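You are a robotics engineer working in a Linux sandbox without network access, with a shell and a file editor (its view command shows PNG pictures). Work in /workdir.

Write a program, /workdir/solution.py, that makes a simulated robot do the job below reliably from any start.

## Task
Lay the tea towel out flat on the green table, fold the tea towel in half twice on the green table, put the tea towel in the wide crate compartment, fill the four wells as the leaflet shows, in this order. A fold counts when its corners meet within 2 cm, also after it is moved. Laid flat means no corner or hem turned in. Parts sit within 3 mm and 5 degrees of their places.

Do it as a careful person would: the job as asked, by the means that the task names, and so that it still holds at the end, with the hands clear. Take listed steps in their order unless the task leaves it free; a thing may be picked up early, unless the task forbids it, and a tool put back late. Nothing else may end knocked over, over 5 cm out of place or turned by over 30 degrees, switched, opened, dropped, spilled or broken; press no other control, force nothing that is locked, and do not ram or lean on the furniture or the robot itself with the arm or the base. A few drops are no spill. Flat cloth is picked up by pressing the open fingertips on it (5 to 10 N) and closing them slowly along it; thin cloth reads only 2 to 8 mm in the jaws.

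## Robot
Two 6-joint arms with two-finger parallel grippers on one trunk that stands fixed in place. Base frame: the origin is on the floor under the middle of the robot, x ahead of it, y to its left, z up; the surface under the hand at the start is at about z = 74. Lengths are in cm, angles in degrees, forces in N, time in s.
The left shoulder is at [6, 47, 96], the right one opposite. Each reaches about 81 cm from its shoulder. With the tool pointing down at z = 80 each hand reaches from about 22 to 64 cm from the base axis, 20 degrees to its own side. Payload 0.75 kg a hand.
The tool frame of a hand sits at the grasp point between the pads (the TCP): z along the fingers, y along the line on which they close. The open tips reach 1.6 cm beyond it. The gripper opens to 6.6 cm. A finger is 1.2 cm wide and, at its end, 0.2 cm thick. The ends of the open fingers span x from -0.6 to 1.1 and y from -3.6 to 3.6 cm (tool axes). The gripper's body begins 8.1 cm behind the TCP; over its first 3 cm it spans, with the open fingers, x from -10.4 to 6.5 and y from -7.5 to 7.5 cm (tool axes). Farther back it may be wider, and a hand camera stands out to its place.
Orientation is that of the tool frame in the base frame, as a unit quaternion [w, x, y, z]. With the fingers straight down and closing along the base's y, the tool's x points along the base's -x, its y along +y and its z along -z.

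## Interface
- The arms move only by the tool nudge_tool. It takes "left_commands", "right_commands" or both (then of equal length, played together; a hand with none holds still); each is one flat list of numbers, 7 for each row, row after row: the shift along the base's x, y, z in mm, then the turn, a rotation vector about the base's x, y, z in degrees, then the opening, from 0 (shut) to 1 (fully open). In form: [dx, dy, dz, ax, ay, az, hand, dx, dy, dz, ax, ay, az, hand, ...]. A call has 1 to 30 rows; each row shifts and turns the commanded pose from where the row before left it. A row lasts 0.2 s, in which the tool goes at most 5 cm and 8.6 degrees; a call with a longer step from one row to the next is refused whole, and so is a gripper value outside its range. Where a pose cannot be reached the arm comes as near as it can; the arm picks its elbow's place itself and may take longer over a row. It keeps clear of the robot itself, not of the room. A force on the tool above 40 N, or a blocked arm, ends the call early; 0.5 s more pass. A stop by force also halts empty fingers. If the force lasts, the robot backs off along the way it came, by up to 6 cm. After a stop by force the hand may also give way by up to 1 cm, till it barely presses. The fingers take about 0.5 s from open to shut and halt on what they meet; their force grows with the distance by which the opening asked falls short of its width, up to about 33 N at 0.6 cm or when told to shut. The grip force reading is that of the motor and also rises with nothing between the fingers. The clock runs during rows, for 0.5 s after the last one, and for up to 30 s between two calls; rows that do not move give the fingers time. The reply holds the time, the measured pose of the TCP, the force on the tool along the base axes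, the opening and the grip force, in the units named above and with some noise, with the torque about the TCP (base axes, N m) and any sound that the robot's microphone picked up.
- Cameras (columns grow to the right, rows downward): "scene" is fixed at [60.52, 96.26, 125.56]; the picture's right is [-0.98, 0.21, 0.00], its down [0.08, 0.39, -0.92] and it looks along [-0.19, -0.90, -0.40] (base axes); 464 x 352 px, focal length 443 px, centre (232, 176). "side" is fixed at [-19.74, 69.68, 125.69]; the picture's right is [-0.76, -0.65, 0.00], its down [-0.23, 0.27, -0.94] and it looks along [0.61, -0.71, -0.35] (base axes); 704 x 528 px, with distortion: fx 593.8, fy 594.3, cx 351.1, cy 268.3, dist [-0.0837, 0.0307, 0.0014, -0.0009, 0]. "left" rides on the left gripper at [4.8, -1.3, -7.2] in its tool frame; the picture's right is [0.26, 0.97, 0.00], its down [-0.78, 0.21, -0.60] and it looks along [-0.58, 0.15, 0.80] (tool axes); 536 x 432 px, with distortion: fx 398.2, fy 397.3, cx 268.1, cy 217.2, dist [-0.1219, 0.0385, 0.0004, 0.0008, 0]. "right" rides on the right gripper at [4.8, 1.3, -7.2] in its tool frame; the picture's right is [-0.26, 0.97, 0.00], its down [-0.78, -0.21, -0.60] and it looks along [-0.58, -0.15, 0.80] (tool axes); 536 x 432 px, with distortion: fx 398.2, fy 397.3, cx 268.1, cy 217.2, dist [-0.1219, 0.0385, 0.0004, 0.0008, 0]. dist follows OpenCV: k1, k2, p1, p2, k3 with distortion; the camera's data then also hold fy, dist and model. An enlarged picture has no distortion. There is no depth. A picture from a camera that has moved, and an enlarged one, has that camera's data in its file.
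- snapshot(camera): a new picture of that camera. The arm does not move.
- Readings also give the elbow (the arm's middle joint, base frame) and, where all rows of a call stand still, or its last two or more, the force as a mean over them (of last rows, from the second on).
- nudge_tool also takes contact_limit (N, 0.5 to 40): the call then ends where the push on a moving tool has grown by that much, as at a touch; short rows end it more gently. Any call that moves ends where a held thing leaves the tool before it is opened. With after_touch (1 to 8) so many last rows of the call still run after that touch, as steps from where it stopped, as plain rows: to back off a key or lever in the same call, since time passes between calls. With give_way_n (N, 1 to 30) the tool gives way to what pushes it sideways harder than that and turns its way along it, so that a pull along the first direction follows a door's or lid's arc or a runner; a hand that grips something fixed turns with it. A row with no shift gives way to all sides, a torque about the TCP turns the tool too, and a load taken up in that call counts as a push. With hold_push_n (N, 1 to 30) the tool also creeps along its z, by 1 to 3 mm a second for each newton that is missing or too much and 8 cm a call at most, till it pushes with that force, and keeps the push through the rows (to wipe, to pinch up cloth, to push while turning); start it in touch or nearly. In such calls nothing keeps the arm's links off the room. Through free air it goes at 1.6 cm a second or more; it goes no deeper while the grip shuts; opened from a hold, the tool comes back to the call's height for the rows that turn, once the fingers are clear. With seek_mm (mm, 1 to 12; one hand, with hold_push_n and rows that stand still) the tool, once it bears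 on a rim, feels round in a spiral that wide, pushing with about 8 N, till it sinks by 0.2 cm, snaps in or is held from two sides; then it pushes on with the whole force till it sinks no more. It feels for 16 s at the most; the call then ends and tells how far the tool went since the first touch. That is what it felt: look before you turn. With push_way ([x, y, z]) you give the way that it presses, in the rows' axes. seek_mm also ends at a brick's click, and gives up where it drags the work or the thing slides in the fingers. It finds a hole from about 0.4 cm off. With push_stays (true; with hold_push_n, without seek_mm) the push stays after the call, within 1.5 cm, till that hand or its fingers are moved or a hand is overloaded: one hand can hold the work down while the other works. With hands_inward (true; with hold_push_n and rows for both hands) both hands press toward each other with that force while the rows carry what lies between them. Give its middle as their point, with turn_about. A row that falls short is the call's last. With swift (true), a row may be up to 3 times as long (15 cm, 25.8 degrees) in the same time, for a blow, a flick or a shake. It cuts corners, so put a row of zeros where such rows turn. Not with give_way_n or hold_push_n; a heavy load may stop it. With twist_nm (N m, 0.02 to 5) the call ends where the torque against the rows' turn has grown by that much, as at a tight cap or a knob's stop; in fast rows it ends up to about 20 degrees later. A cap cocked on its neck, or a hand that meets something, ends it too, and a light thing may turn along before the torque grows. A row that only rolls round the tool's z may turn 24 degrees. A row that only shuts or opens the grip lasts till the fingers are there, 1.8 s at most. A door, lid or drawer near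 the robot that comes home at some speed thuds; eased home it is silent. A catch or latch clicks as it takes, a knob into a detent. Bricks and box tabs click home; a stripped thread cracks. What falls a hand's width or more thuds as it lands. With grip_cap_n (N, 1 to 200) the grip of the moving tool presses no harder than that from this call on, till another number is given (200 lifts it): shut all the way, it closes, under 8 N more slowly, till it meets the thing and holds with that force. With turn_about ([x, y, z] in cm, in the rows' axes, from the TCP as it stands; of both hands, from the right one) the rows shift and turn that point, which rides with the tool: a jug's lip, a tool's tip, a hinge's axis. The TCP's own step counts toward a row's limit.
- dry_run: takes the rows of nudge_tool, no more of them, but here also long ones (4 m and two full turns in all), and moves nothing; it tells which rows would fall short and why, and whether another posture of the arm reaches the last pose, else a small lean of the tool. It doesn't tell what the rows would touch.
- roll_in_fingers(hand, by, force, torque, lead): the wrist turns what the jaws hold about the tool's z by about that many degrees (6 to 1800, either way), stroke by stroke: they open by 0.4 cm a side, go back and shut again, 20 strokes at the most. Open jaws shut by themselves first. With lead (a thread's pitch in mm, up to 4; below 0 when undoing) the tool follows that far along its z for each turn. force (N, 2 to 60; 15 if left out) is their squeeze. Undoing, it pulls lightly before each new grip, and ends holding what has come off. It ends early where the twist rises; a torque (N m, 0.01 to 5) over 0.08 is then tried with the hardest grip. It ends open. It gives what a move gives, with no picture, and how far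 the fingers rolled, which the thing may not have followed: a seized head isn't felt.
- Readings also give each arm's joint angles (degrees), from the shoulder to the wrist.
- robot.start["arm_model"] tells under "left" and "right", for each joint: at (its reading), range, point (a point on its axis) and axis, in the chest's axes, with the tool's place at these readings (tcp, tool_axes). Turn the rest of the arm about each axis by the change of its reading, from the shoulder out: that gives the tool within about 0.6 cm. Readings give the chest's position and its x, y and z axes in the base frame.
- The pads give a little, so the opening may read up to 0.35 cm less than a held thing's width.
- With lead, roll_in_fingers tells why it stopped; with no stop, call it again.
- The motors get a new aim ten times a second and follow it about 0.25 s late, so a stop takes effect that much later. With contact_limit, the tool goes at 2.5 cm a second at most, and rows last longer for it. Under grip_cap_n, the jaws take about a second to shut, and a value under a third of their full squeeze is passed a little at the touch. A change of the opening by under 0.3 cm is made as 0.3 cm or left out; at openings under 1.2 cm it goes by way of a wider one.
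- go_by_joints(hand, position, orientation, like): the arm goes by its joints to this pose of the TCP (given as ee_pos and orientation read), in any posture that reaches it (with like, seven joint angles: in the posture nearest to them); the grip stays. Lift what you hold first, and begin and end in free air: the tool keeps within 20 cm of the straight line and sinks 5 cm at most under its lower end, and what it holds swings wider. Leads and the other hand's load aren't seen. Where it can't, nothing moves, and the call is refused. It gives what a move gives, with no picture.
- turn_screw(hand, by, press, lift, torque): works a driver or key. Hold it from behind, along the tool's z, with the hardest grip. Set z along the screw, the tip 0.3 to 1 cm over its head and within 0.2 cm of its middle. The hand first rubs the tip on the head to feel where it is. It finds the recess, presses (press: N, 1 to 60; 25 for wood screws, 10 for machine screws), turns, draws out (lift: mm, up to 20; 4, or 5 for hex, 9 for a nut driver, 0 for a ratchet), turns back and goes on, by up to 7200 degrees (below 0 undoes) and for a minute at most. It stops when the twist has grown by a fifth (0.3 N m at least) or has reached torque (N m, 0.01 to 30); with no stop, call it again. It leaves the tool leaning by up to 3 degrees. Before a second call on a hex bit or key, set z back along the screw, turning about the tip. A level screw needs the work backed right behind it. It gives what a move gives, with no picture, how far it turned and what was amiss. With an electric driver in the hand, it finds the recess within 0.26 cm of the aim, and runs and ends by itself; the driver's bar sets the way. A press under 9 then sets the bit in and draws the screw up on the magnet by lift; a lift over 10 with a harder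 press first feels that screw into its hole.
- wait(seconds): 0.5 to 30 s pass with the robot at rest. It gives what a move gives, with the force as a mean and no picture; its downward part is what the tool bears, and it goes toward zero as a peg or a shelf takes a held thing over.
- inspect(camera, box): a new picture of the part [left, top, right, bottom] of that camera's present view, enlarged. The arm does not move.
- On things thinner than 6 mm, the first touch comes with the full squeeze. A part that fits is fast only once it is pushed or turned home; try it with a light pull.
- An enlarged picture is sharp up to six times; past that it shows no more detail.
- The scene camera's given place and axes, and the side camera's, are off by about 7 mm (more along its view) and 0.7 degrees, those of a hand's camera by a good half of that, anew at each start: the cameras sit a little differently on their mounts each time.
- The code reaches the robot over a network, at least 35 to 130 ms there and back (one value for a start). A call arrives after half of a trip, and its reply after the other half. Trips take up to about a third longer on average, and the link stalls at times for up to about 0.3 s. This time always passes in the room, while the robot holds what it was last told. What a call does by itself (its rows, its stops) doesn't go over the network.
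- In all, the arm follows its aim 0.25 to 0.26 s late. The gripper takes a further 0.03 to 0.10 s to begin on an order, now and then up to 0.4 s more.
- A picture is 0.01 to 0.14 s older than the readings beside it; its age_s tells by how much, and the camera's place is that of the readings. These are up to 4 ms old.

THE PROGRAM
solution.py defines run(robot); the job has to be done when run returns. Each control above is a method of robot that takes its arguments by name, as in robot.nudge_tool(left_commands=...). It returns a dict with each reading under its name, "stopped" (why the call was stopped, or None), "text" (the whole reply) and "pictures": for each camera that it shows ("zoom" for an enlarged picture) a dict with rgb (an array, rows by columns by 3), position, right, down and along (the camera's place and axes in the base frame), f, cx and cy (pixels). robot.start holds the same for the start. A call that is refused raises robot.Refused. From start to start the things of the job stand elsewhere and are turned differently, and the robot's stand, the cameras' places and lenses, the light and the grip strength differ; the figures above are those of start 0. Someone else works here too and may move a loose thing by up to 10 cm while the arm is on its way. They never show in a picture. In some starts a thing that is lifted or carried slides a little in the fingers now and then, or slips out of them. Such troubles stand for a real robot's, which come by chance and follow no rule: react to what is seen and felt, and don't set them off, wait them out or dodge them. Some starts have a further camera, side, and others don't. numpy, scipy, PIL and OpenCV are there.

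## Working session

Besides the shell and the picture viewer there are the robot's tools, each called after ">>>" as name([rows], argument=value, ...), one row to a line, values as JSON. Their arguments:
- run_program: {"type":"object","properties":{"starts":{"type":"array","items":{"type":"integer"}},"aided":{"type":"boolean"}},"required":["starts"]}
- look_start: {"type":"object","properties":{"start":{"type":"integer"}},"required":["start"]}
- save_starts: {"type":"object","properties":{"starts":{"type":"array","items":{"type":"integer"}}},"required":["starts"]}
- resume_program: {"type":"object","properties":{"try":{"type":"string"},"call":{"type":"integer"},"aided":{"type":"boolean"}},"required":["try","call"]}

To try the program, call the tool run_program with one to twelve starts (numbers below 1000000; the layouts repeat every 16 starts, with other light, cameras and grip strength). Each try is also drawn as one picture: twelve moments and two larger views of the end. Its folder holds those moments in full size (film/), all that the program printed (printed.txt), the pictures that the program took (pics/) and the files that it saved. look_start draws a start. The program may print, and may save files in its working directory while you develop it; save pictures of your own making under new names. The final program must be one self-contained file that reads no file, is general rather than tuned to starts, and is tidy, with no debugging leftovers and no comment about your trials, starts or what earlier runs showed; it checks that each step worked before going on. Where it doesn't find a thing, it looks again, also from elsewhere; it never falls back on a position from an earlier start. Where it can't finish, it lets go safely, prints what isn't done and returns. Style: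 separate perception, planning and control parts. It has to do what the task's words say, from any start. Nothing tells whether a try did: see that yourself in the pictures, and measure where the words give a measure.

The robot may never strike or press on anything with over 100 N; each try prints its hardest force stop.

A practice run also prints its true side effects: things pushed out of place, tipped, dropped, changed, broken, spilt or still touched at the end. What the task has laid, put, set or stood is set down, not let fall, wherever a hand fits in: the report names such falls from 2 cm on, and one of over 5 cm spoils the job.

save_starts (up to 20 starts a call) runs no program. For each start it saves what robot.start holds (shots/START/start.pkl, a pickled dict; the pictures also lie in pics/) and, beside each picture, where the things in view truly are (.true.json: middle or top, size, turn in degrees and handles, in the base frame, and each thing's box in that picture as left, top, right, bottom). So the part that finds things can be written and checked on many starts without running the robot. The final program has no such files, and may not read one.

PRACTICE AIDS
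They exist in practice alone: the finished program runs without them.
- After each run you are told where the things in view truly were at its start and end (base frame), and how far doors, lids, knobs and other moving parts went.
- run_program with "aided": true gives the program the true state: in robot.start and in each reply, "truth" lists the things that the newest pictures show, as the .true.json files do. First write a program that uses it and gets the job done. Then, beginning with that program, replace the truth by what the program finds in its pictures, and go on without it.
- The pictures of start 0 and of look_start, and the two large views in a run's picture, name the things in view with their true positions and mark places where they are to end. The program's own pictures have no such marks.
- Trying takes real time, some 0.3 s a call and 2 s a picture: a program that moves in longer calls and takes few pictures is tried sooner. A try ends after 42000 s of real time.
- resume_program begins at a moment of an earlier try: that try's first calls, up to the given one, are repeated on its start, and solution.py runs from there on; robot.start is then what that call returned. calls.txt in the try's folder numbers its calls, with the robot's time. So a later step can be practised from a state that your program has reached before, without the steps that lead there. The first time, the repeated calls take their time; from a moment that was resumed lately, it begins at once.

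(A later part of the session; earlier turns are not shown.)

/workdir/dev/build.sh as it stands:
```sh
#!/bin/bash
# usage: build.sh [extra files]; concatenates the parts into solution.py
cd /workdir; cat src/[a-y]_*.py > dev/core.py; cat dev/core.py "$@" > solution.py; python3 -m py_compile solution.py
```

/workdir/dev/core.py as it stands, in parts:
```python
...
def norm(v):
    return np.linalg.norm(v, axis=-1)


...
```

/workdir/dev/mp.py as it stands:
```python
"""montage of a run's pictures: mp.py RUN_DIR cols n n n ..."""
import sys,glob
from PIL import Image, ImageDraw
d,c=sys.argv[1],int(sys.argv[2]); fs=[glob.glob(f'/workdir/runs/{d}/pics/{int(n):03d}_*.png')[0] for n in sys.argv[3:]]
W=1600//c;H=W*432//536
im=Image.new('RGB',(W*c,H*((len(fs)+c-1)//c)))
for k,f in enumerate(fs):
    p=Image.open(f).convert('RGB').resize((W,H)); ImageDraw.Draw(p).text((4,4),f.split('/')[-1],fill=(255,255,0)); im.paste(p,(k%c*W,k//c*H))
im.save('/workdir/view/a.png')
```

```bash
cd /workdir; cat src/d_towel.py; cat dev/he.py dev/he2.py dev/hd.py
```

```text
# ======================================================================================
# Perception: the towel
# ======================================================================================

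TOWEL_LENGTH, TOWEL_WIDTH = 45.2, 31.2
# The stripes run lengthwise; the middle one lies a little to one side of the middle line.
STRIPE_PITCH, STRIPE_OFFSET = 4.9, 0.7
# A corner's place and the directions of its two hems; where they are told apart, a is the long one.
Corner = namedtuple("Corner", "p a b")
# A hem's corners by the hand that takes them, its length, whether it is a long one, the sign of x on the side
# where the cloth lies once the hem is turned across the robot, and how far other cloth shows beyond each corner.
Hem = namedtuple("Hem", "corners length long side overlaps", defaults=[dict.fromkeys(HANDS, 0.0)])


def square_corner(p, a, inside):
    return Corner(p, a, across(a) * np.sign(across(a) @ inside))


def other_way(corner):
    return Corner(corner.p, corner.b, corner.a)


def colour_along(views, colour, p, way, distances):
    """How much of a colour the views show at these distances from a point along a way."""
    grid = at_height(p + distances[:, None, None] * way + np.linspace(-0.6, 0.6, 7)[:, None] * across(way), TABLE_Z + 0.3)
    return sum(view.share(colour, view.project(grid)).mean(1) for view in views)


def distance_to_stripe(views, p, way):
    """How far along a way the nearest stripe lies from a point, or None if no stripes show there."""
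    distances = np.arange(-STRIPE_PITCH, STRIPE_PITCH, 0.05)
    wave = colour_along(views, "red", p, way, distances) @ np.exp(2j * np.pi * distances / STRIPE_PITCH)
    return np.angle(wave) * STRIPE_PITCH / (2 * np.pi) if abs(wave) > 3 else None


def distance_to_table(view, p, way):
    """How far along a way the cloth reaches from a point, or None if it does not end nearby."""
    distances = np.arange(0, 8, 0.05)
    bare = colour_along([view], "table", p, way, distances) > 0.5
    return distances[bare.argmax()] if bare.any() else None


class Quad:
    """Four corners: near right, far right, far left and near left."""

    def __init__(self, corners):
        self.corners = np.array(corners)
        self.centre = self.corners.mean(0)
        self.ends = {"right": self.corners[:2].mean(0), "left": self.corners[2:].mean(0)}
        self.leftward = unit(self.ends["left"] - self.ends["right"])
        self.away = -across(self.leftward)
        sides = norm(np.roll(self.corners, -1, 0) - self.corners)
        self.widths, self.lengths = sides[::2], sides[1::2]

    @property
    def bearing(self):
        """The heading of the longer sides."""
        return heading(self.leftward if self.lengths.sum() > self.widths.sum() else self.away)

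    def misfit(self, length, width):
        short, long = sorted((self.lengths, self.widths), key=sum)
        return max(abs(long - length).max(), abs(short - width).max())


class Towel:
    """The outline of the cloth on the table, counter-clockwise in even steps."""

    STEP = 0.25

    def __init__(self, views, low, high, blocks):
        self.views = views
        top = TopView(views, low, high, 0.15)
        red = top.count("red") > 0
        cloth = (top.count("cloth") > 0) & ~top.bare & top.outside(blocks, 0.3)
        cloth = ndimage.binary_fill_holes(shrunk(grown(top.patch(cloth, red), 3), 3))
        self.area, self.centre = cloth.sum() * top.cell ** 2, top.xy[cloth].mean(0)
        if (red & cloth).sum() * top.cell ** 2 < 6:
            raise Failure("the towel is not in sight")
        cells = max(cv2.findContours(cloth.astype(np.uint8), cv2.RETR_EXTERNAL, cv2.CHAIN_APPROX_NONE)[0], key=len)
        ring = ndimage.gaussian_filter1d(top.xy[cells[:, 0, 1], cells[:, 0, 0]], 1.5, axis=0, mode="wrap")
        way = np.r_[0, np.cumsum(norm(np.diff(ring, axis=0)))]
        self.points = np.array([np.interp(np.arange(0, way[-1], self.STEP), way, part) for part in ring.T]).T
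        self.outward = -across(unit(self.ahead(0.75) - self.ahead(-0.75)))
        self.seen = top.at(top.bare, self.points + self.outward * 0.7)
        self.cut = (np.minimum(self.points - low, high - self.points) < 1.2).any(1)
        self.striped = np.array([top.at(red, self.points - self.outward * depth) for depth in (0.8, 1.3, 1.8, 2.3)])

    def ahead(self, way):
        return np.roll(self.points, -round(way / self.STEP), axis=0)

    def unseen(self):
        """The middle of the longest stretch of the outline that no view shows, or None."""
        labels, count = ndimage.label(~self.seen & ~self.cut)
        longest = max((self.points[labels == k + 1] for k in range(count)), key=len, default=[])
        return longest.mean(0) if len(longest) * self.STEP > 3 else None

    def edge(self, p, way, inward, reach):
        """The straight edge that runs from near p along that way: a point on it, and its direction."""
        for band in (3.0, 1.0):
            local = (self.points - p) @ np.array([way, inward]).T
            on = self.seen & (local[:, 0] > 1) & (local[:, 0] < reach) & (abs(local[:, 1]) < band)
            on &= self.outward @ inward < -0.8
            if on.sum() * self.STEP > 2.5:
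                fit = cv2.fitLine(self.points[on].astype(np.float32), cv2.DIST_L1, 0, 0.01, 0.01).ravel().astype(float)
                way = fit[:2] * np.sign(fit[:2] @ way)
                p, inward = fit[2:] + way * ((p - fit[2:]) @ way), square_corner(p, way, inward).b
        return p, way

    def corner_near(self, guess, reach=11.0):
        """Where the edges meet that run roughly like a guessed corner's."""
        (p, a), (q, b) = self.edge(guess.p, guess.a, guess.b, reach), self.edge(guess.p, guess.b, guess.a, reach)
        if abs(a @ b) > 0.7:
            return guess
        return Corner(p + a * ((q - p) @ across(b)) / (a @ across(b)), a, b)

    def outermost(self, angle):
        """The corner that sticks out farthest along a heading."""
        p = self.points[self.seen][np.argmax(self.points[self.seen] @ along(angle))]
        corner = self.corner_near(Corner(p, along(angle + 135), along(angle - 135)))
        return corner if norm(corner.p - p) < 1.5 else corner._replace(p=p)

    @cached_property
    def quad(self):
        box = cv2.boxPoints(cv2.minAreaRect(self.points.astype(np.float32))).astype(float)
        box = np.array(sorted(box, key=lambda p: heading(p - box.mean(0))))
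        box = max((np.roll(box, k, 0) for k in range(4)), key=lambda b: unit(b[3] - b[0])[1])
        return Quad([self.corner_near(Corner(p, unit(box[(i + 1) % 4] - p), unit(box[i - 1] - p))).p
                     for i, p in enumerate(box)])

    def corner_gaps(self):
        """How far the outline falls short of each corner of its four sides."""
        return norm(self.points[:, None] - self.quad.corners).min(0)

    def raggedness(self):
        """How far the outline strays from its four sides, or falls short of their corners."""
        ring = self.quad.corners.astype(np.float32)
        return max(*self.corner_gaps(), *(abs(cv2.pointPolygonTest(ring, tuple(p), True)) for p in self.points[self.seen]))

    def turned_in_side(self):
        """If the towel lies spread but for a turned-in corner, the side of that hem: 1 for near, -1 for far."""
        gaps = self.corner_gaps()
        if self.quad.misfit(TOWEL_LENGTH, TOWEL_WIDTH) < 2.0 and 1.2 < gaps.max() < 4.5:
            return 1 if gaps.argmax() in (0, 3) else -1
        return None

    def long_hem(self, side):
        """The near or the far hem of the towel that lies spread or folded lengthwise."""
        quad = self.quad
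        ends = zip(HANDS, quad.corners[[3, 0] if side > 0 else [2, 1]])
        return Hem({h: Corner(p, quad.leftward * -SIDE[h], quad.away * side) for h, p in ends}, TOWEL_LENGTH, True, side)

    def measures(self, length, width, tolerance):
        """Whether the cloth lies as a rectangle of that size."""
        return self.quad.misfit(length, width) < tolerance + 0.25 and self.raggedness() < tolerance

    def middle_stripe(self):
        """How far beyond the flat towel's middle line its middle stripe lies."""
        found = [distance_to_stripe(self.views, self.quad.centre + self.quad.leftward * y, self.quad.away) for y in (-18, -9, 0, 9, 18)]
        return math.copysign(STRIPE_OFFSET, sum(distance or 0.0 for distance in found))

    def fold_errors(self, hand, stripe):
        """At one end of the lengthwise fold: by how much the upper hem falls short of the lower, and overshoots it.

        The stripes tell where the upper layer's hem and the towel's middle line are.
        """
        inward, away = self.quad.leftward * -SIDE[hand], self.quad.away
        p = self.quad.ends[hand] + inward * 2.2
        distance, local = distance_to_stripe(self.views, p, away), (self.points - p) @ np.array([away, inward]).T
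        sides = local[self.seen & (local[:, 1] > -1.2) & (local[:, 1] < 2.5), 0]
        if distance is None or not (sides < 0).any() or not (sides > 0).any():
            raise Failure("the folded towel's end is not in sight")
        middle = TOWEL_WIDTH / 4 + wrap(distance - stripe - TOWEL_WIDTH / 4, STRIPE_PITCH)
        return middle - TOWEL_WIDTH / 2 - np.median(sides[sides < 0]), 2 * (np.percentile(sides[sides > 0], 75) - middle)

    def fold_mismatch(self, stripe):
        """How far the corners of the lengthwise fold are from meeting."""
        short, long = np.transpose([self.fold_errors(hand, stripe) for hand in HANDS])
        return math.hypot(max(abs(short).max(), long.max() - 0.3), max(0.0, self.quad.lengths[1] - TOWEL_LENGTH - 0.4))

    def upper_hem(self, stripe):
        """The hem on top of the lengthwise fold."""
        hem, overlaps = self.long_hem(1), {h: float(np.clip(self.fold_errors(h, stripe)[0] - 0.2, 0, 3)) for h in HANDS}
        return hem._replace(corners={h: k._replace(p=k.p + k.b * overlaps[h]) for h, k in hem.corners.items()}, overlaps=overlaps)

    def corner_at(self, i, way):
        """The corner at a point of the outline, to be held by the hem that runs that way round."""
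        a, b = (unit(self.ahead(side * 4.0)[i] - self.points[i]) for side in (way, -way))
        return Corner(self.points[i], *(along(heading(a + b) - 45 * side) for side in (way, -way)))

    def hems(self):
        """Stretches between two corners that look like a whole hem, each with its likeness.

        The stripes end on the short hems and run alongside the long ones.
        """
        before, after = unit(self.points - self.ahead(-2.5)), unit(self.ahead(2.5) - self.points)
        bend = np.degrees(np.arctan2((across(before) * after).sum(1), (before * after).sum(1))) * self.seen
        tips = np.flatnonzero((bend == ndimage.maximum_filter1d(bend, 17, mode="wrap")) & (bend > 35))
        bordered = self.striped.any(0)
        for i, j in itertools.permutations(tips, 2):
            stretch = np.arange(i - 16, j + 16 + len(bend) * (j < i)) % len(bend)
            length, middle, beyond = (len(stretch) - 32) * self.STEP, stretch[28:-28], np.r_[stretch[:12], stretch[-12:]]
            if not 20 < length < 50:
                continue
            long = length > 37.5
            likeness = (min(bend[i], 90) + min(bend[j], 90) - max(0, abs(bend[middle]).max() - 30) / 2) / 45
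            likeness -= abs(length - (TOWEL_LENGTH if long else TOWEL_WIDTH)) / 3
            if long:
                likeness += 8 * bordered[middle].mean() * (norm(self.points[i] - self.points[j]) / length) ** 2
            else:
                labels, count = ndimage.label(self.striped[0, middle])
                stripe_ends = sum(0.4 < (labels == k + 1).sum() * self.STEP < 2.4 for k in range(count))
                likeness += min(stripe_ends, 6) * 0.75 + 3 * bordered[beyond].mean()
            first, second = self.corner_at(i, 1), self.corner_at(j, -1)
            if long and first.p[1] > second.p[1]:
                yield likeness, Hem({"left": first, "right": second}, length, long, 1)
            elif long:
                yield likeness, Hem({"left": second, "right": first}, length, long, -1)
            elif unit(second.p - first.p)[1] > -0.35:
                yield likeness, Hem({"left": other_way(second), "right": other_way(first)}, length, long, 1)
            else:
                yield likeness, Hem({"left": other_way(first), "right": other_way(second)}, length, long, -1)
import pickle,sys,numpy as np
from core import *
from PIL import Image, ImageDraw
np.set_printoptions(precision=2,suppress=True,linewidth=200,sign=' ',floatmode='fixed')
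D=pickle.load(open('/tmp/held.pkl','rb')); IT={i.name:i for i in ITEMS}
def setup(d):
    arm=Arm('right',d['model']); arm.errors=d['cal']; q=np.array(d['q'],float)[Arm.JOINTS]
    view=View(d['pic'],arm,q,d['op']); tool=arm.forward(q+arm.offset(q)); item=IT[d['name']]
    grip=next(grips_on(item,item.resting((0,0),0),True))
    axes=tool.R@grip.tool.R.T
    held=item.fit_held(view,Pose(tool.p-axes@grip.tool.p,axes),tool)
    crate=Pose(d['crate'][0],rot(2,d['crate'][1]))
    c=d['tcrate']; w=np.array(c['centre'][:2])+rot(2,c['yaw']+90)[:2,:2]@item.well
    return view,tool,item,held,crate,np.array(d['item']['centre'])-[*w,c['centre'][2]]
def refine(view,crate,items,hidden):
    points, outward = np.hsplit(np.vstack([well_rim(item) for item in items]), 2)
    shade = np.log(view.smooth.sum(2) + 20)
    def pixels(shift, ways):
        local = points[:, None] + outward[:, None] * np.reshape(ways, (-1, 1))
        return view.project(crate.p + shift + local @ crate.R.T).astype(np.float32)
    def in_sight(uv):
        return view.inside(uv).all(1) & ~cv2.remap(hidden.astype(np.uint8), uv, None, cv2.INTER_NEAREST).any(1)
    def contrast(shift):
        uv = pixels(shift, [-0.2, 0.2])
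        return np.clip(np.diff(cv2.remap(shade, uv, None, cv2.INTER_LINEAR))[in_sight(uv)], -0.1, 0.1).sum()
    def residuals(shift):
        return ((pixels(shift, 0)[:, 0] - found) * normals).sum(1), clear / 3
    shift = max(at_height(list(itertools.product(np.arange(-1.0, 1.1, 0.2), repeat=2)), 0.0), key=contrast)
    for reach in (0.45, 0.3, 0.15):
        uv = pixels(shift, np.linspace(-reach, reach, 31))
        profile = cv2.remap(shade, uv, None, cv2.INTER_LINEAR)
        rise = profile[:, 4:] - profile[:, :-4]
        clear = in_sight(uv) & (rise.max(1) > 0.1 * reach)
        found, normals = uv[np.arange(len(uv)), rise.argmax(1) + 2], unit(uv[:, -1] - uv[:, 0])
        for _ in range(3):
            shift = robust_step(residuals, shift, 6 * reach, np.array([1.0, 1.0, ZS]))[0]
    good=clear & (abs(residuals(shift)[0]) < 1.5)
    return shift, good.sum(), in_sight(uv).sum(), pixels(shift,0)[:,0], good
ZS=0.3
if __name__=='__main__':
    R=[];ims=[]
    for d in D:
        view,tool,item,held,crate,true=setup(d)
        old=held.p-at_height(in_crate(crate,item.well),crate.p[2])-true
        hidden=view.fingers|grown(item.silhouette(held,view),5)
        for n in d['done']: hidden|=grown(IT[n].silhouette(seated_in(IT[n],crate)[0],view),5)
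        shift,g,n,uv,good=refine(view,crate,[i for i in ITEMS if i.name not in d['done']],hidden)
        R.append((d['name'],old,old-shift,g,n,d['run'],d['n'],true))
        if len(sys.argv)>1 and d['run'].endswith(sys.argv[1]):
            im=Image.fromarray(view.rgb); dr=ImageDraw.Draw(im)
            for p,k in zip(uv,good): dr.point(tuple(p),fill=(0,255,0) if k else (255,0,0))
            for p in view.project(held.p+item.points@held.R.T): dr.ellipse([*(p-1.5),*(p+1.5)],fill=(255,255,0))
            ims.append(im)
    last=None
    for name in IT:
        rows=[r for r in R if r[0]==name]; first=list({r[5]:r for r in reversed(rows)}.values())
        for tag,rr in (('first',first),('all',rows)):
            o,n=np.array([r[1] for r in rr]),np.array([r[2] for r in rr])
            print(name,tag,len(rr),'old',o.mean(0),o.std(0),'new',n.mean(0),n.std(0),'good',np.percentile([r[3] for r in rr],[0,50]))
    pickle.dump(R,open('/tmp/he.pkl','wb'))
    if ims:
        ims=ims[:9]; im=Image.new('RGB',(536*3,432*((len(ims)+2)//3)))
        for k,p in enumerate(ims): im.paste(p,(k%3*536,k//3*432))
        im.save('/workdir/view/a.png')
from he import *
R=pickle.load(open('/tmp/he.pkl','rb'))
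S=[]
for d,r in zip(D,R):
    arm=Arm('right',d['model']); arm.errors=d['cal']; q=np.array(d['q'],float)[Arm.JOINTS]; tool=arm.forward(q+arm.offset(q))
    S.append((r[0],r[5],r[1]@tool.R,r[2]@tool.R,heading(tool.R[:,0]),d['op']))
for name in IT:
    first=list({s[1]:s for s in reversed(S) if s[0]==name}.values())
    o,n=np.array([r[2] for r in first]),np.array([r[3] for r in first])
    print(name,'old',o.mean(0),o.std(0),'new',n.mean(0),n.std(0),'op',np.mean([r[5] for r in first]).round(2),sorted(round(r[4]) for r in first))
print([ (d['name'],d['item']) for d in D[:6]][1::2])
"""dataset of held-over-well pictures"""
import sys,re,glob,pickle,numpy as np
from core import *
NAMES=dict(zip(('candle tin','wax melt bar','matchbox','oil bottle'),('candle tin','wax melt bar','blue matchbox','small oil bottle')))
vec=lambda s:np.array(s.replace(',',' ').split(),float)
out=[]
for d in sorted(x for r in sys.argv[1:] for x in glob.glob(f'/workdir/runs/{r}_start*')):
    try: T=open(d+'/dev.txt').read().splitlines()
    except: continue
    if not any('held shift' in l for l in T): continue
    L=pickle.load(open(d+'/log.pkl','rb')); cal=pickle.load(open(d+'/cal.pkl','rb')); done=[]
    for l in T:
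        m=re.search(r'STAGE fill_well (.*)',l)
        if m: name=m.group(1)
        m=re.search(r'DONE fill_well (.*)',l)
        if m: done=done+[m.group(1)]
        m=re.search(r'\] wells \[(.*?)\] (\S+)',l)
        if m: crate=(vec(m.group(1)),float(m.group(2)))
        m=re.search(r'\[(\d+).*held shift',l)
        if m:
            n=int(m.group(1)); r=L[n][2]
            if 'right' not in r.get('pictures',{}): continue
            tr={t['name']:t for t in r.get('truth',[])}
            prev=[L[k][2] for k in range(n,0,-1) if 'right_joint angles' in L[k][2]][0]
            out.append(dict(run=d[-12:],n=n,name=name,done=done,crate=crate,pic=r['pictures']['right'],q=prev['right_joint angles'],op=prev['right_opening'],cal=cal['right'],model={k:v for k,v in L[0][2].items() if k not in('pictures',)},item=tr.get(NAMES[name]),tcrate=tr.get('gift crate')))
pickle.dump(out,open('/tmp/held.pkl','wb')); print(len(out),sum(o['item'] is not None and o['tcrate'] is not None for o in out))
```

```bash
cd /workdir/dev; ./build.sh >/dev/null; time python3 he.py; python3 he2.py; cat v32.py; cat log1.py | head -120
```

```text
candle tin first 20 old [-0.04  0.03 -0.06] [ 0.09  0.09  0.13] new [-0.00  0.08 -0.06] [ 0.11  0.07  0.13] good [ 0.00  4.50]
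candle tin all 28 old [-0.01  0.02 -0.08] [ 0.13  0.09  0.15] new [ 0.01  0.07 -0.08] [ 0.11  0.08  0.15] good [ 0.00  5.00]
wax melt bar first 20 old [-0.08  0.11 -0.29] [ 0.12  0.11  0.14] new [-0.09  0.04 -0.31] [ 0.08  0.10  0.14] good [ 24.00  45.50]
wax melt bar all 46 old [-0.07  0.08 -0.29] [ 0.13  0.15  0.12] new [-0.07  0.01 -0.32] [ 0.10  0.13  0.12] good [ 21.00  45.50]
matchbox first 18 old [-0.03  0.09 -0.30] [ 0.10  0.15  0.08] new [-0.04 -0.00 -0.30] [ 0.08  0.13  0.06] good [ 26.00  30.00]
matchbox all 53 old [-0.01  0.15 -0.29] [ 0.11  0.19  0.11] new [-0.01  0.04 -0.28] [ 0.10  0.15  0.10] good [ 25.00  30.00]
oil bottle first 17 old [ 0.03  0.13 -0.05] [ 0.13  0.13  0.12] new [ 0.01  0.09 -0.05] [ 0.09  0.09  0.12] good [  0.00  11.00]
oil bottle all 17 old [ 0.03  0.13 -0.05] [ 0.13  0.13  0.12] new [ 0.01  0.09 -0.05] [ 0.09  0.09  0.12] good [  0.00  11.00]
candle tin old [ 0.05  0.02  0.06] [ 0.09  0.09  0.13] new [ 0.02  0.08  0.06] [ 0.10  0.08  0.13] op 5.39 [-180, -179, -179, -179, 164, 165, 165, 165, 165, 165, 165, 165, 165, 165, 166, 166, 166, 166, 179, 180]
wax melt bar old [ 0.01 -0.03  0.29] [ 0.16  0.14  0.14] new [-0.03 -0.06  0.31] [ 0.10  0.11  0.14] op 1.74 [-91, -90, -90, -89, -89, -88, 89, 89, 90, 90, 90, 90, 90, 90, 90, 90, 91, 91, 91, 91]
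matchbox old [-0.06 -0.04  0.30] [ 0.16  0.10  0.08] new [-0.11 -0.07  0.30] [ 0.08  0.06  0.06] op 1.43 [-90, -89, -88, -88, -88, 90, 90, 90, 90, 90, 90, 91, 91, 91, 91, 91, 91, 91]
oil bottle old [ 0.01  0.13  0.05] [ 0.14  0.12  0.12] new [ 0.02  0.09  0.05] [ 0.11  0.07  0.12] op 3.09 [-180, -180, -179, -178, 150, 163, 164, 165, 165, 165, 165, 166, 166, 166, 166, 166, 166]
[('candle tin', {'name': 'candle tin', 'centre': [51.7, -54.7, 82.6], 'size': [5.5, 5.5, 5.6], 'yaw': 115.0, 'tilt': 0, 'foot_top_z': [79.7, 85.4]}), ('wax melt bar', {'name': 'wax melt bar', 'centre': [44.9, -54.3, 83.6], 'size': [5.0, 1.8, 7.5], 'yaw': -89.0, 'tilt': 2, 'foot_top_z': [79.8, 87.4]}), ('wax melt bar', {'name': 'wax melt bar', 'centre': [45.0, -54.1, 83.7], 'size': [5.0, 1.8, 7.5], 'yaw': -89.0, 'tilt': 1, 'foot_top_z': [79.9, 87.5]})]


def variant(n): pass
hook(Rig, 'jaws', lambda g, W, *a: (say('REGRIP', g.opening('left')), g.look('left')) if W.get('left') == 2.5 else 0)
hook(Rig, 'seek', lambda g, h: rep(g, [h], 'seek from'), lambda g, r, h: (say('SEEK', [l for l in g.reading['text'].splitlines() if not l.startswith(('left', 'right_', 'chest', 'right j'))], {k: v for k, v in g.reading.items() if k not in ('text', 'pictures', 'truth') and not k.startswith(('left', 'right_', 'chest'))}), rep(g, [h], 'sought'), fresh(), ti(g.item, 'after seek')))
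def zoom_on(cam, p, hw=7):
    pic = TAP.start0[cam]; d = np.asarray(p) - pic['position']; z = d @ pic['along']
    u, v, w = pic['cx'] + pic['f'] * (d @ pic['right']) / z, pic['cy'] + pic['f'] * (d @ pic['down']) / z, pic['f'] * hw / z
    with contextlib.suppress(Exception): TAP.inspect(camera=cam, box=[int(u - w), int(v - w), int(u + w), int(v + w)])
def show(tag, ks=(0, 1, 3)):
    tw(tag); C = TAP.truth['tea towel']['own_corners']
    for k in ks: zoom_on('scene', C[k])
def experiment(robot):
    rig, scene = restore(robot, '027'); work = TowelWork(rig, scene); layout = scene.layout
    TAP.start0 = {c: TAP.snapshot(camera=c)['pictures'][c] for c in ['scene']}
    hook(Rig, 'smooth', lambda g, P: show('before smooth'), lambda g, r, P: show('smoothed'))
    views = [v for p in ((62, -36), (64, -48), (58, -28)) for v in scene.look({'right': p}, 44)]
    scene.leaflet = min((LEAFLET.fit(views, LEAFLET.resting(scene.leaflet.p[:2], yaw), 2.0) for yaw in (-25, 0, 25)), key=lambda p: -LEAFLET.agreement(views, p))
    say('leaflet', scene.leaflet.p, heading(scene.leaflet.R[:, 0])); rig.blocks = scene.blocks()
    towel = scene.see_spread(56, 33); say('side', towel.turned_in_side(), towel.corner_gaps())
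    if towel.turned_in_side() != 1: return
    try:
        towel = work.open_crease(towel, 1); say('STAGE again', towel.corner_gaps(), towel.raggedness())
    except Failure: rig.set_down_cloth()
    TowelWork.FLAT_TOLERANCES = [0.85, 0.85, 3.0, 3.0]
    work.flatten(); work.fold(); work.pack()
    items = ItemWork(rig, scene)
    for it, off in zip(ITEMS, [(-0.35, 0.2), (0.35, 0.1), (-0.3, -0.35), (0.2, 0.45)]):
        ItemWork.SEARCH = [off] + [(0, 0)] * 3; items.fill_well(it)
def main(robot):
    global TAP
    TAP = robot
    if robot.start['t'] > 1: return experiment(robot)
    variant(number()); job(robot)


# ---- logging for practice
job = run
def number(): return int(os.getcwd().split('start')[-1].split('_')[0])
TAP = None
NAMES = dict(zip(ITEMS, ('candle tin', 'wax melt bar', 'blue matchbox', 'small oil bottle')))
def say(*a): TAP.say(*a)
def fresh():
    TAP.snapshot(camera='scene'); return TAP.truth
def tw(tag, side=False):
    if side and 'side' in TAP.start['pictures']: TAP.snapshot(camera='side')
    T = fresh().get('tea towel')
    if T: say(tag, 'open', T['lies_open'], 'top', T['top_z'], T['own_corners'])
def ti(item, tag, pose=None):
    T = TAP.truth.get(NAMES[item])
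    if T: say(tag, item.name, T['centre'], 'yaw', T['yaw'], 'tilt', T['tilt'], '' if pose is None else 'est err %s dyaw %.0f up %.0f' % (pose.p - T['centre'], wrap(heading(pose.R[:, 0]) - T['yaw'], 180), pose.R[2, 2]))
def hook(cls, name, before=None, after=None):
    f = getattr(cls, name)
    def g(self, *a, **k):
        if before: before(self, *a)
        r = f(self, *a, **k)
        if after: after(self, r, *a)
        return r
    setattr(cls, name, g)
def fhook(name, after):
    f = globals()[name]
    def g(*a, **k):
        r = f(*a, **k); after(r, *a); return r
    globals()[name] = g
def fail(self, *a):
    Exception.__init__(self, *a); say('FAILURE', *a, [f.name for f in traceback.extract_stack()[-8:-1] if f.name != 'g'])
Failure.__init__ = fail
def rep(g, hands, tag):
    for h in hands:
        a, b = g.pose(h), g.target(h); say(tag, h[0], 'tip', tip_of(a), 'err', tip_of(a) - tip_of(b), 'op', g.opening(h), 'F', g.force(h))
def surveyed(s, r):
    pickle.dump({h: a.errors for h, a in s.rig.arms.items()}, open('cal.pkl', 'wb'))
    say('crate', s.crate.p, heading(s.crate.R[:, 0]), 'leaflet', s.leaflet.p, 'edges', s.layout.near_edge, s.layout.left_edge)
    for it in ITEMS: ti(it, 'found', s.places[it]) if s.places[it] else say('NOT FOUND', it.name)
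hook(Scene, 'survey', after=surveyed)
hook(Scene, 'find_item', after=lambda s, r, it, *a: (fresh(), ti(it, 'refound', s.places[it])))
def seen(s, t, *a):
    say('seen', t.quad.corners.round(1).tolist(), 'L', t.quad.lengths, 'W', t.quad.widths, 'rag %.1f area %.0f' % (t.raggedness(), t.area)); tw('is', True)
hook(Scene, 'see_towel', after=seen)
for cls, names in ((TowelWork, ('flatten', 'fold_lengthwise', 'fold_across', 'pack')), (ItemWork, ('clear_table', 'fill_well'))):
    for n in names: hook(cls, n, lambda s, *a, n=n: say('STAGE', n, *[getattr(x, 'name', 'again') for x in a]), lambda s, r, *a, n=n: say('DONE', n, *[getattr(x, 'name', 'again') for x in a]))
hook(TowelWork, 'choose_hem', after=lambda s, r, t, *a: say('hem', 'long' if r[0].long else 'short', r[0].side, [r[0].corners[h].p for h in HANDS], r[0].length, 'pull', r[1]))
hook(Rig, 'pinch', lambda g, P, *a: say('pinch', [(h[0], k.spot, round(k.yaw), k.pitch) for h, k in P.items()]), lambda g, r, P, *a: (rep(g, P, 'pinched'), [g.look(h) for h in P], tw('pinched')))
hook(Rig, 'let_go', lambda g, P, *a: (rep(g, P, 'held'), tw('held')))
hook(Rig, 'unpinch', lambda g, P, *a: (rep(g, P, 'held'), tw('held')) if list(P.values())[0].sweep else say('REPINCH', list(P)), lambda g, r, P, *a: ([g.look(h) for h in P], tw('ironed')) if list(P.values())[0].sweep else 0)
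hook(Rig, 'gather', after=lambda g, r, P, *a: say('gathered', {h[0]: g.opening(h) for h in P}))
fhook('distance_to_table', lambda r, *a: say('margin', r))
hook(TowelWork, 'aim_by_stripe', after=lambda s, r, *a: say('stripe aim %.2f' % r, s.stripe))
hook(Towel, 'fold_mismatch', after=lambda t, r, st: say('MISMATCH %.2f' % r, [np.array(t.fold_errors(h, st)) for h in HANDS], 'true', gaps()))
def gaps():
    C = np.array(fresh()['tea towel']['own_corners']); return np.array([norm(C[i] - C[j]) for i, j in ((0, 1), (3, 2), (0, 3), (1, 2), (0, 2), (1, 3))]).round(1)
def tc(tag):
    T = [t for k, t in fresh().items() if 'crate' in k and 'centre' in t][0]; say(tag, T['centre'], T.get('yaw'), T.get('tilt'))
hook(Scene, 'see_packet', after=lambda s, r, *a: say('PACKET', r, gaps()))
hook(Scene, 'see_overhang', after=lambda s, r, *a: say('edge', s.layout.left_edge, gaps()))
hook(TowelWork, 'move_crate', after=lambda s, r, xy: (say('CRATE goal', xy, 'seen', s.scene.crate.p), tc('crate is'), say('GAPS', gaps())))
hook(Rig, 'grip', after=lambda g, r, h, w: (say('web grip', r, g.opening(h)), g.look(h)) if w == WEB_WIDTH else 0)
hook(Rig, 'jaws', lambda g, W, *a: rep(g, W, 'dragged') if W.get('right') == WEB_WIDTH + 1.0 else 0)
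hook(TowelWork, 'bring_end', after=lambda s, r, *a: (rep(s.rig, ['left'], 'brought'), tw('brought', True), say('GAPS', gaps())) if getattr(s, 'packing', 0) else 0)
hook(TowelWork, 'lay_in_crate', lambda s, *a: setattr(s, 'packing', 1), lambda s, r, *a: say('LAID', gaps()))
hook(Rig, 'press', after=lambda g, r, P, *a: (say('level', r), rep(g, P, 'pressed')))
hook(TowelWork, 'trail', after=lambda s, r, *a: tw('trailed', True))
hook(TowelWork, 'take_overhang', after=lambda s, r, *a: (say('depth', a[0] - r.depth), rep(s.rig, ['left'], 'taken'), s.rig.look('left')))
hook(TowelWork, 'pack', after=lambda s, r: tw('packed', True))
fhook('towel_in_crate', lambda r, *a: (say('in crate', r), tw('crate', True)))
fhook('align_wells', lambda r, v, c, i: say('wells', r[0].p, heading(r[0].R[:, 0]), 'share %.2f' % r[1]))
hook(Item, 'stands_at', after=lambda it, r, v, p: (fresh(), say('seated?', r), ti(it, 'final')))
hook(ItemWork, 'pick', after=lambda s, r, h, it, grip: (ti(it, 'picked', r), rep(s.rig, [h], 'grip')))
hook(ItemWork, 'insert', after=lambda s, r, h, *a: (rep(s.rig, [h], 'down'), s.rig.look(h)))
def toolfor(s, r, h, it, grip, goal):
    say('held shift', relative(r, moved_by(goal, grip.tool)).p, turn_vector(relative(r, moved_by(goal, grip.tool)).R).round(1))
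hook(ItemWork, 'tool_for', after=toolfor)
hook(ItemWork, 'bring', after=lambda s, r, h, grip, poses, speed, **k: rep(s.rig, [h], 'sunk') if speed == 4 else 0)
def settled(g, r, hands, tol=0, *a):
    if tol == 0.07:
        g.look('right'); rep(g, hands, 'over well'); it = g.item; fresh(); ti(it, 'hover')
hook(Rig, 'settle', after=settled)
hook(ItemWork, 'transfer', lambda s, h, it, *a: setattr(s.rig, 'item', it), lambda s, r, h, it, g, goal, *a: ti(it, 'put %s' % r, goal) if fresh() else 0)
def go_on(name):
    f = getattr(TowelWork, name)
    def g(self):
        if getattr(self, 'broken', False): return
        try: f(self)
        except Failure:
            self.broken = True; say('TOWEL GIVEN UP in', name); self.rig.set_down_cloth()
    setattr(TowelWork, name, g)
def main(robot):
    global TAP
    TAP = robot; variant(number()); job(robot)
real	0m24.992s
user	0m24.580s
sys	0m0.793s
```

```bash
cd /workdir/dev; cat rp.py; cat r203.py r198.py; (time python3 r203.py) 2>&1 | cut -c1-220 | tail -70
```

```text
"""perception replayed from an unlogged run's pictures"""
import pickle,json,glob,sys,numpy as np
from PIL import Image
from core import *
np.set_printoptions(precision=2,suppress=True,linewidth=200)
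class Replay:
    def __init__(s,run,start):
        s.dir=f'/workdir/runs/{run}_start{start}/pics/'; s.start=pickle.load(open(f'/workdir/shots/{start}/start.pkl','rb'))
        s.arms={h:Arm(h,s.start) for h in HANDS}; s.mount={}
        for h in HANDS: s.mount[h]=View(s.start['pictures'][h],s.arms[h],np.array(s.start[h+'_joint angles'],float)[Arm.JOINTS],6.6).mount
        s.ns=sorted(int(f.split('/')[-1][:3]) for f in glob.glob(s.dir+'*.png') if '/000_' not in f)
        views=[s.view(n) for n in s.ns[:2*len(list(survey_poses()))]]
        calibrate_by_features(s.arms,Matches(views))
        s.scene=sc=Scene(s); top=TopView(views,(15,-90),(92,62),0.3); sc.crate=find_crate(views,top); sc.leaflet=find_leaflet(views,top,sc.crate)
        sc.layout=Layout(find_near_edge(top),find_left_edge(top),sc.crate); s.blocks=sc.blocks()
    def view(s,n,opening=6.6):
        f=glob.glob(s.dir+f'{n:03d}_*.png')[0]; h=f[:-4].split('_')[-1]; p=json.load(open(f[:-4]+'.json')); p['rgb']=np.array(Image.open(f).convert('RGB'))
        axes=Rotation.from_matrix(np.array([p[k] for k in ("right","down","along")]).T).as_matrix(); R=axes@s.mount[h].R.T
        q=s.arms[h].inverse(Pose(np.array(p['position'])-R@s.mount[h].p,R),-30)
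        return View(p,s.arms[h],q,opening)
    def towel(s,*ns): return s.scene.outline([s.view(n) for n in ns])
def tell(t): print('quad',t.quad.corners.round(1).tolist(),'L',t.quad.lengths,'W',t.quad.widths,'gaps',t.corner_gaps(),'rag %.2f'%t.raggedness(),'side',t.turned_in_side())
from rp import *
R=Replay('033',203); print(R.scene.crate.p,R.scene.leaflet.p)
for ns in ((182,183,185,186,188),(211,212,214,215,217),(238,239,241,242,244),(265,266,268,269,271),(279,280,282,284),(297,298,300,301,303,306),(324,325,327,328,330),(342,343,345,346,348),(368,369,371,372,375),(396,397,399,400,402),(414,415,417,418,420),(441,442,444,445,447)):
    t=R.towel(*ns); print(ns[0],end=' '); tell(t)
    if ns[0]==265:
        for last in (1,-1):
            hem,pull=plan_hem(R.arms,t,last,R.scene.layout.near_edge); print(hem.long,hem.side,[k.p for k in hem.corners.values()],pull,plan_hem_pinches(R.arms,hem,R.blocks) is not None)
            h,P=plan_towel_slide(R.arms,t,pull); print(h,tip_of(P[0]),tip_of(P[-1]),len(P))
from rp import *
for s,sets in ((198,((85,86),(97,98),(117,118,120),(138,139,141),(171,172,174),(210,211,213,214,216),(237,238,240,241,243),(264,265,267,268,270),(290,291,293,294,296),(308,309,311,312,314),(333,334,336,337,339),(353,354,357))),
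  (200,((137,138,140,141,144),(165,166,168,169,172),(187,188))),(201,((154,155,157,158,160),(180,181,183,184,186),(203,204,206)))):
  R=Replay('033',s)
  for ns in sets:
    t=R.towel(*ns); print(s,ns[0],end=' '); tell(t)
    if ns[0]<200 and s==198:
        hem,pull=plan_hem(R.arms,t,None,R.scene.layout.near_edge); print('   ',hem.long,hem.side,[k.p for k in hem.corners.values()],hem.length,pull,plan_hem_pinches(R.arms,hem,R.blocks) is not None)
[ 41.82 -44.33  75.8 ] [ 75.72 -39.07  87.8 ]
182 quad [[25.3, -19.6], [52.1, -24.0], [57.2, 20.3], [26.9, 25.3]] L [44.59 44.91] W [27.2  30.71] gaps [0.4  0.04 0.11 0.52] rag 2.18 side None
211 quad [[28.9, -20.1], [59.7, -21.5], [59.9, 24.1], [28.5, 24.3]] L [45.59 44.39] W [30.88 31.43] gaps [2.21 0.31 0.26 0.41] rag 2.21 side 1
238 quad [[23.6, -20.8], [54.6, -23.4], [57.8, 21.8], [26.5, 24.5]] L [45.37 45.44] W [31.07 31.39] gaps [5.74 0.22 0.22 0.49] rag 5.74 side None
265 quad [[28.9, -19.8], [59.4, -21.7], [60.5, 23.9], [28.8, 24.6]] L [45.69 44.41] W [30.56 31.66] gaps [1.8  0.36 0.27 0.4 ] rag 1.80 side 1
True -1 [array([60.28, 23.74]), array([ 59.32, -21.4 ])] [-4.5 -1. ] True
right [32.45 -0.89 74.6 ] [27.95 -1.89 74.6 ] 5
False 1 [array([29.26, 24.46]), array([60.28, 23.74])] [ -4.5 -25. ] False
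right [ 40.97 -17.6   74.6 ] [ 36.47 -42.6   74.6 ] 18
279 quad [[28.3, -27.6], [58.4, -29.4], [59.5, 16.3], [28.0, 17.1]] L [45.72 44.7 ] W [30.11 31.49] gaps [1.31 0.35 0.37 0.35] rag 1.31 side 1
297 quad [[24.3, -28.2], [54.4, -29.7], [58.9, 15.2], [27.4, 15.2]] L [45.1  43.55] W [30.05 31.44] gaps [2.65 0.26 0.33 0.3 ] rag 2.65 side 1
324 quad [[27.8, -21.5], [56.4, -22.0], [56.8, 23.5], [28.2, 24.0]] L [45.52 45.56] W [28.6  28.56] gaps [0.29 2.32 0.32 0.3 ] rag 2.32 side None
342 quad [[31.4, -22.3], [58.9, -21.0], [57.1, 22.1], [28.5, 23.1]] L [43.12 45.51] W [27.51 28.64] gaps [0.32 0.96 0.24 0.4 ] rag 2.08 side None
368 quad [[29.0, -21.2], [60.2, -21.2], [60.2, 23.9], [28.5, 24.0]] L [45.1  45.13] W [31.18 31.74] gaps [0.2  1.36 0.17 0.21] rag 1.36 side -1
396 quad [[26.0, -20.9], [57.2, -20.9], [58.0, 24.1], [27.1, 23.6]] L [45.07 44.5 ] W [31.23 30.85] gaps [0.16 1.25 0.23 0.13] rag 1.25 side -1
414 quad [[30.2, -22.5], [59.9, -20.9], [58.3, 22.6], [27.2, 22.4]] L [43.46 45.06] W [29.83 31.13] gaps [0.29 1.1  0.28 0.05] rag 2.02 side None
441 quad [[28.9, -21.3], [60.2, -21.4], [60.3, 23.7], [28.9, 23.7]] L [45.16 44.99] W [31.32 31.45] gaps [0.3  0.54 0.26 0.13] rag 0.54 side None

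real	0m8.276s
user	0m9.696s
sys	0m0.816s
```

```bash
cd /workdir/dev; (time python3 r198.py) 2>&1 | cut -c1-220 | tail -60; head -5 ../runs/033_start198/calls.txt | cut -c1-300; ls ../runs/033_start198
```

```text
198 85 quad [[33.2, -22.9], [57.9, -23.3], [57.6, 3.1], [32.2, 3.9]] L [26.44 26.86] W [24.63 25.41] gaps [ 0.24  8.41 11.15  1.61] rag 11.15 side None
    False 1 [array([57.74, -9.3 ]), array([ 33.2 , -22.67])] 30.75 [-8.46 19.  ] False
198 97 quad [[22.8, -7.3], [53.2, -7.6], [54.7, 20.7], [24.9, 23.0]] L [28.3  30.32] W [30.37 29.89] gaps [ 0.29  0.99 15.22  1.04] rag 15.22 side None
    False 1 [array([53.23, -6.29]), array([23.03, -6.45])] 32.5 [ 0. 15.] True
198 117 quad [[22.5, -9.1], [54.7, -8.4], [54.9, 20.5], [24.9, 22.9]] L [28.94 32.16] W [32.19 30.06] gaps [ 0.29  2.22 15.35  0.87] rag 15.35 side None
    False 1 [array([53.28, -6.37]), array([22.64, -8.87])] 32.25 [ 0. 16.] True
198 138 quad [[23.8, -9.9], [54.8, -9.1], [53.8, 21.8], [22.6, 23.4]] L [30.91 33.39] W [31.05 31.25] gaps [ 1.07  2.35 14.79  3.07] rag 14.79 side None
    False 1 [array([53.38, -6.96]), array([23.66, -8.14])] 32.0 [ 0. 16.] True
198 171 quad [[25.4, -13.4], [57.2, -8.1], [49.8, 26.0], [19.5, 22.5]] L [34.9  36.39] W [32.22 30.5 ] gaps [ 0.39  2.7  13.48  5.29] rag 13.48 side None
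    False 1 [array([55.02, -6.39]), array([ 26.37, -13.51])] 30.75 [ 0. 19.] True
198 210 quad [[22.7, -18.0], [53.4, -24.2], [55.4, 20.4], [26.2, 24.3]] L [44.65 42.43] W [31.29 29.48] gaps [2.86 0.17 0.61 0.44] rag 3.90 side None
198 237 quad [[30.0, -18.0], [60.7, -20.9], [61.0, 25.7], [32.7, 27.2]] L [46.56 45.3 ] W [30.84 28.34] gaps [1.09 0.44 2.17 0.34] rag 3.27 side None
198 264 quad [[26.0, -21.4], [57.3, -21.6], [57.3, 23.6], [26.2, 24.6]] L [45.19 45.97] W [31.31 31.13] gaps [1.31 0.36 1.24 0.26] rag 1.31 side 1
198 290 quad [[28.9, -20.7], [60.4, -21.3], [60.5, 24.6], [29.2, 25.0]] L [45.85 45.79] W [31.53 31.32] gaps [1.33 0.31 1.24 0.32] rag 1.33 side 1
198 308 quad [[25.9, -19.5], [56.3, -22.3], [59.9, 23.5], [28.5, 23.5]] L [45.95 43.05] W [30.47 31.41] gaps [0.51 0.23 1.35 0.35] rag 2.71 side None
198 333 quad [[26.4, -20.9], [57.6, -21.1], [57.6, 24.7], [26.6, 24.3]] L [45.83 45.19] W [31.14 30.98] gaps [0.16 0.13 1.36 0.25] rag 1.36 side -1
198 353 quad [[36.2, -21.5], [52.4, -21.1], [52.2, 24.0], [36.0, 24.3]] L [45.17 45.83] W [16.21 16.19] gaps [0.29 0.18 0.12 0.13] rag 0.76 side None
200 137 quad [[25.3, -23.6], [52.9, -28.9], [58.2, 15.8], [31.7, 18.8]] L [45.08 42.82] W [28.04 26.61] gaps [1.72 0.12 0.26 0.86] rag 2.73 side None
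200 165 quad [[30.1, -24.2], [61.0, -26.0], [62.2, 19.8], [31.2, 20.2]] L [45.88 44.44] W [31.   31.07] gaps [0.39 0.37 0.57 0.32] rag 0.57 side None
200 187 quad [[38.3, -26.1], [54.0, -25.8], [54.1, 19.8], [38.2, 19.8]] L [45.55 45.9 ] W [15.73 15.89] gaps [0.41 0.21 0.2  0.31] rag 0.82 side None
201 154 quad [[26.1, -20.6], [57.6, -20.6], [57.2, 24.8], [30.2, 24.6]] L [45.43 45.42] W [31.55 26.96] gaps [0.35 0.16 0.35 0.08] rag 1.40 side None
201 180 quad [[28.5, -20.5], [59.9, -20.9], [60.0, 25.0], [28.7, 24.5]] L [45.87 44.96] W [31.43 31.36] gaps [0.2  0.28 0.32 0.18] rag 0.41 side None
201 203 quad [[36.1, -21.1], [52.3, -20.7], [52.2, 24.9], [36.1, 24.8]] L [45.59 45.88] W [16.18 16.15] gaps [0.37 0.15 0.26 0.35] rag 0.62 side None

real	0m14.169s
user	0m17.803s
sys	0m0.966s
1 2.2 s nudge_tool
2 2.3 s snapshot
3 2.4 s snapshot
4 4.6 s nudge_tool
5 4.7 s snapshot
calls.txt
film
film.png
pics
printed.txt
solution.py
```

```bash
cd /workdir/dev; cat > hp.py <<'E'
import glob,re,numpy as np
rows=[]
for f in sorted(glob.glob('/workdir/runs/0[12]*_start*/dev.txt')):
    if int(f.split('/')[-2][:3])<17: continue
    T=open(f).read().splitlines()
    for i,l in enumerate(T):
        m=re.search(r'\] hem (long|short) (\S+) .* pull \[(.*?)\]',l)
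        if not m: continue
        pull=np.array(m.group(3).split(),float); seg=[]
        for k in T[i+1:]:
            if '] seen' in k or '] hem' in k: break
            seg.append(k)
        p=[k for k in seg if '] pinch [' in k]
        pitches=[int(x) for x in re.findall(r', (-?\d+)\)',p[0])] if p else None
        rows.append((round(float(np.linalg.norm(pull)),1),f.split('/')[-2],m.group(1),pull.round(0).tolist(),pitches,sum('REPINCH' in k for k in seg),[k.split('FAILURE')[1][:40] for k in seg if 'FAILURE' in k]))
print(len(rows))
for r in sorted(rows,reverse=True):
    if r[4] and (r[0]>7 or r[6]): print(r)
E
python3 hp.py | cut -c1-200; sed -n 99,118p ../runs/033_start198/calls.txt | tr '\n' ';'
```

```text
87
(18.0, '028_start182', 'short', [0.0, 18.0], [36, 0], 0, [])
(18.0, '027_start166', 'short', [-0.0, 18.0], [33, 0], 0, [" the towel is not where it was ['flatten"])
(16.8, '027_start164', 'short', [-9.0, 14.0], [42, 0], 0, [])
(16.7, '028_start180', 'short', [-9.0, 14.0], [42, 0], 1, [])
(16.2, '027_start167', 'short', [-13.0, 10.0], [42, 0], 0, [])
(16.0, '027_start166', 'long', [0.0, -16.0], [0, 27], 1, [])
(15.7, '028_start187', 'short', [-10.0, 12.0], [39, 0], 1, [])
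(15.6, '027_start171', 'short', [-10.0, 12.0], [39, 0], 1, [])
(15.0, '028_start185', 'short', [-1.0, 15.0], [39, 0], 0, [])
(14.2, '027_start162', 'long', [-3.0, -14.0], [0, 21], 0, [])
(14.0, '027_start168', 'short', [0.0, 14.0], [30, 0], 0, [" the towel is not where it was ['flatten"])
(13.0, '027_start173', 'short', [-0.0, 13.0], [33, 0], 2, [])
(13.0, '027_start173', 'long', [0.0, 13.0], [9, 0], 0, [])
(12.9, '028_start178', 'short', [-8.0, 10.0], [27, 0], 0, [])
(12.9, '027_start162', 'short', [-8.0, 10.0], [27, 0], 0, [])
(12.2, '027_start174', 'short', [-12.0, 0.0], [27, 9], 1, [" the towel is not where it was ['flatten", " the towel is not in sight ['flatten', '", " the towel is not in sight ['flatten', '"])
(12.1, '028_start190', 'short', [-12.0, -1.0], [27, 9], 0, [" there is no free way for the hands ['fl"])
(11.0, '028_start184', 'short', [0.0, 11.0], [21, 0], 0, [])
(10.9, '028_start176', 'short', [-4.0, 10.0], [27, 0], 0, [' the towel was lost or caught on its way', ' the left hand cannot reach [ 42.  -9. 1', ' the left hand cannot reach [42. -9. 80.'])
(10.0, '028_start189', 'short', [0.0, 10.0], [24, 0], 1, [])
(9.7, '028_start191', 'short', [-8.0, 6.0], [36, 0], 0, [])
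(8.0, '027_start168', 'short', [0.0, 8.0], [6, 0], 2, [])
(7.8, '027_start160', 'short', [-5.0, 6.0], [21, 0], 0, [])
(7.6, '028_start177', 'short', [-3.0, 7.0], [30, 0], 0, [])
(2.0, '027_start168', 'short', [0.0, -2.0], [0, 0], 0, [" the towel is not where it was ['flatten"])
(0.1, '027_start161', 'long', [-0.0, 0.0], [0, 0], 2, [" a pinch missed the towel ['main', 'run'"])
(0.0, '027_start161', 'long', [0.0, 0.0], [0, 0], 2, [" a pinch missed the towel ['main', 'run'"])
99 150.6 s snapshot;100 154.4 s nudge_tool;101 156.9 s nudge_tool;102 157.0 s snapshot;103 157.1 s snapshot;104 158.6 s nudge_tool;105 159.6 s nudge_tool;106 160.5 s nudge_tool;107 162.3 s nudge_tool;108 170.5 s nudge_tool;109 172.0 s nudge_tool;110 173.2 s nudge_tool;111 175.4 s nudge_tool;112 178.8 s nudge_tool;113 181.4 s nudge_tool;114 181.5 s snapshot;115 181.6 s snapshot;116 183.8 s nudge_tool;117 183.9 s snapshot;118 187.5 s nudge_tool;
```

```bash
cd /workdir/dev; for r in 119,140 141,172 173,200; do sed -n ${r}p ../runs/033_start198/calls.txt | sed 's/nudge_tool/n/; s/snapshot/S/; s/ s / /' | tr '\n' ';'; echo; done; ls ../runs/033_start198/film; python3 mp.py ../runs/033_start198 3 97 102 103 114 115 117
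```

```text
119 189.9 n;120 190.0 S;121 190.1 S;122 191.5 n;123 192.5 n;124 193.5 n;125 195.3 n;126 203.4 n;127 204.4 n;128 205.6 n;129 206.6 n;130 208.4 n;131 211.6 n;132 213.2 n;133 213.2 S;134 214.7 n;135 215.7 n;136 217.5 n;137 224.9 n;138 225.8 n;139 227.1 n;140 229.1 n;
141 231.3 n;142 235.1 n;143 235.2 S;144 235.2 S;145 237.5 n;146 237.5 S;147 243.7 n;148 243.8 S;149 243.9 S;150 245.3 n;151 246.3 n;152 247.3 n;153 249.1 n;154 256.7 n;155 258.2 n;156 264.7 n;157 268.4 n;158 270.0 n;159 273.8 n;160 273.9 S;161 276.6 n;162 276.7 S;163 278.1 n;164 279.9 n;165 282.7 n;166 283.7 n;167 288.6 n;168 290.4 n;169 292.6 n;170 294.1 n;171 295.1 n;172 296.0 n;
173 297.8 n;174 301.9 n;175 303.5 n;176 308.7 n;177 308.8 S;178 308.9 S;179 311.1 n;180 311.2 S;181 311.4 S;182 314.6 n;183 314.7 S;184 319.2 n;185 319.3 S;186 319.4 S;187 320.9 n;188 321.9 n;189 323.7 n;190 331.9 n;191 333.4 n;192 337.8 n;193 339.6 n;194 341.8 n;195 343.2 n;196 344.2 n;197 345.2 n;198 347.0 n;199 350.7 n;200 352.3 n;
00_0s.png
01_42s.png
02_80s.png
03_124s.png
04_181s.png
05_257s.png
06_332s.png
07_473s.png
08_650s.png
09_806s.png
10_946s.png
11_1061s.pngTraceback (most recent call last):
  File "/workdir/dev/mp.py", line 4, in <module>
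    d,c=sys.argv[1],int(sys.argv[2]); fs=[glob.glob(f'/workdir/runs/{d}/pics/{int(n):03d}_*.png')[0] for n in sys.argv[3:]]
                                          ~~~~~~~~~~~~~~~~~~~~~~~~~~~~~~~~~~~~~~~~~~~~~~~~~~~~~~~^^^
IndexError: list index out of range
```

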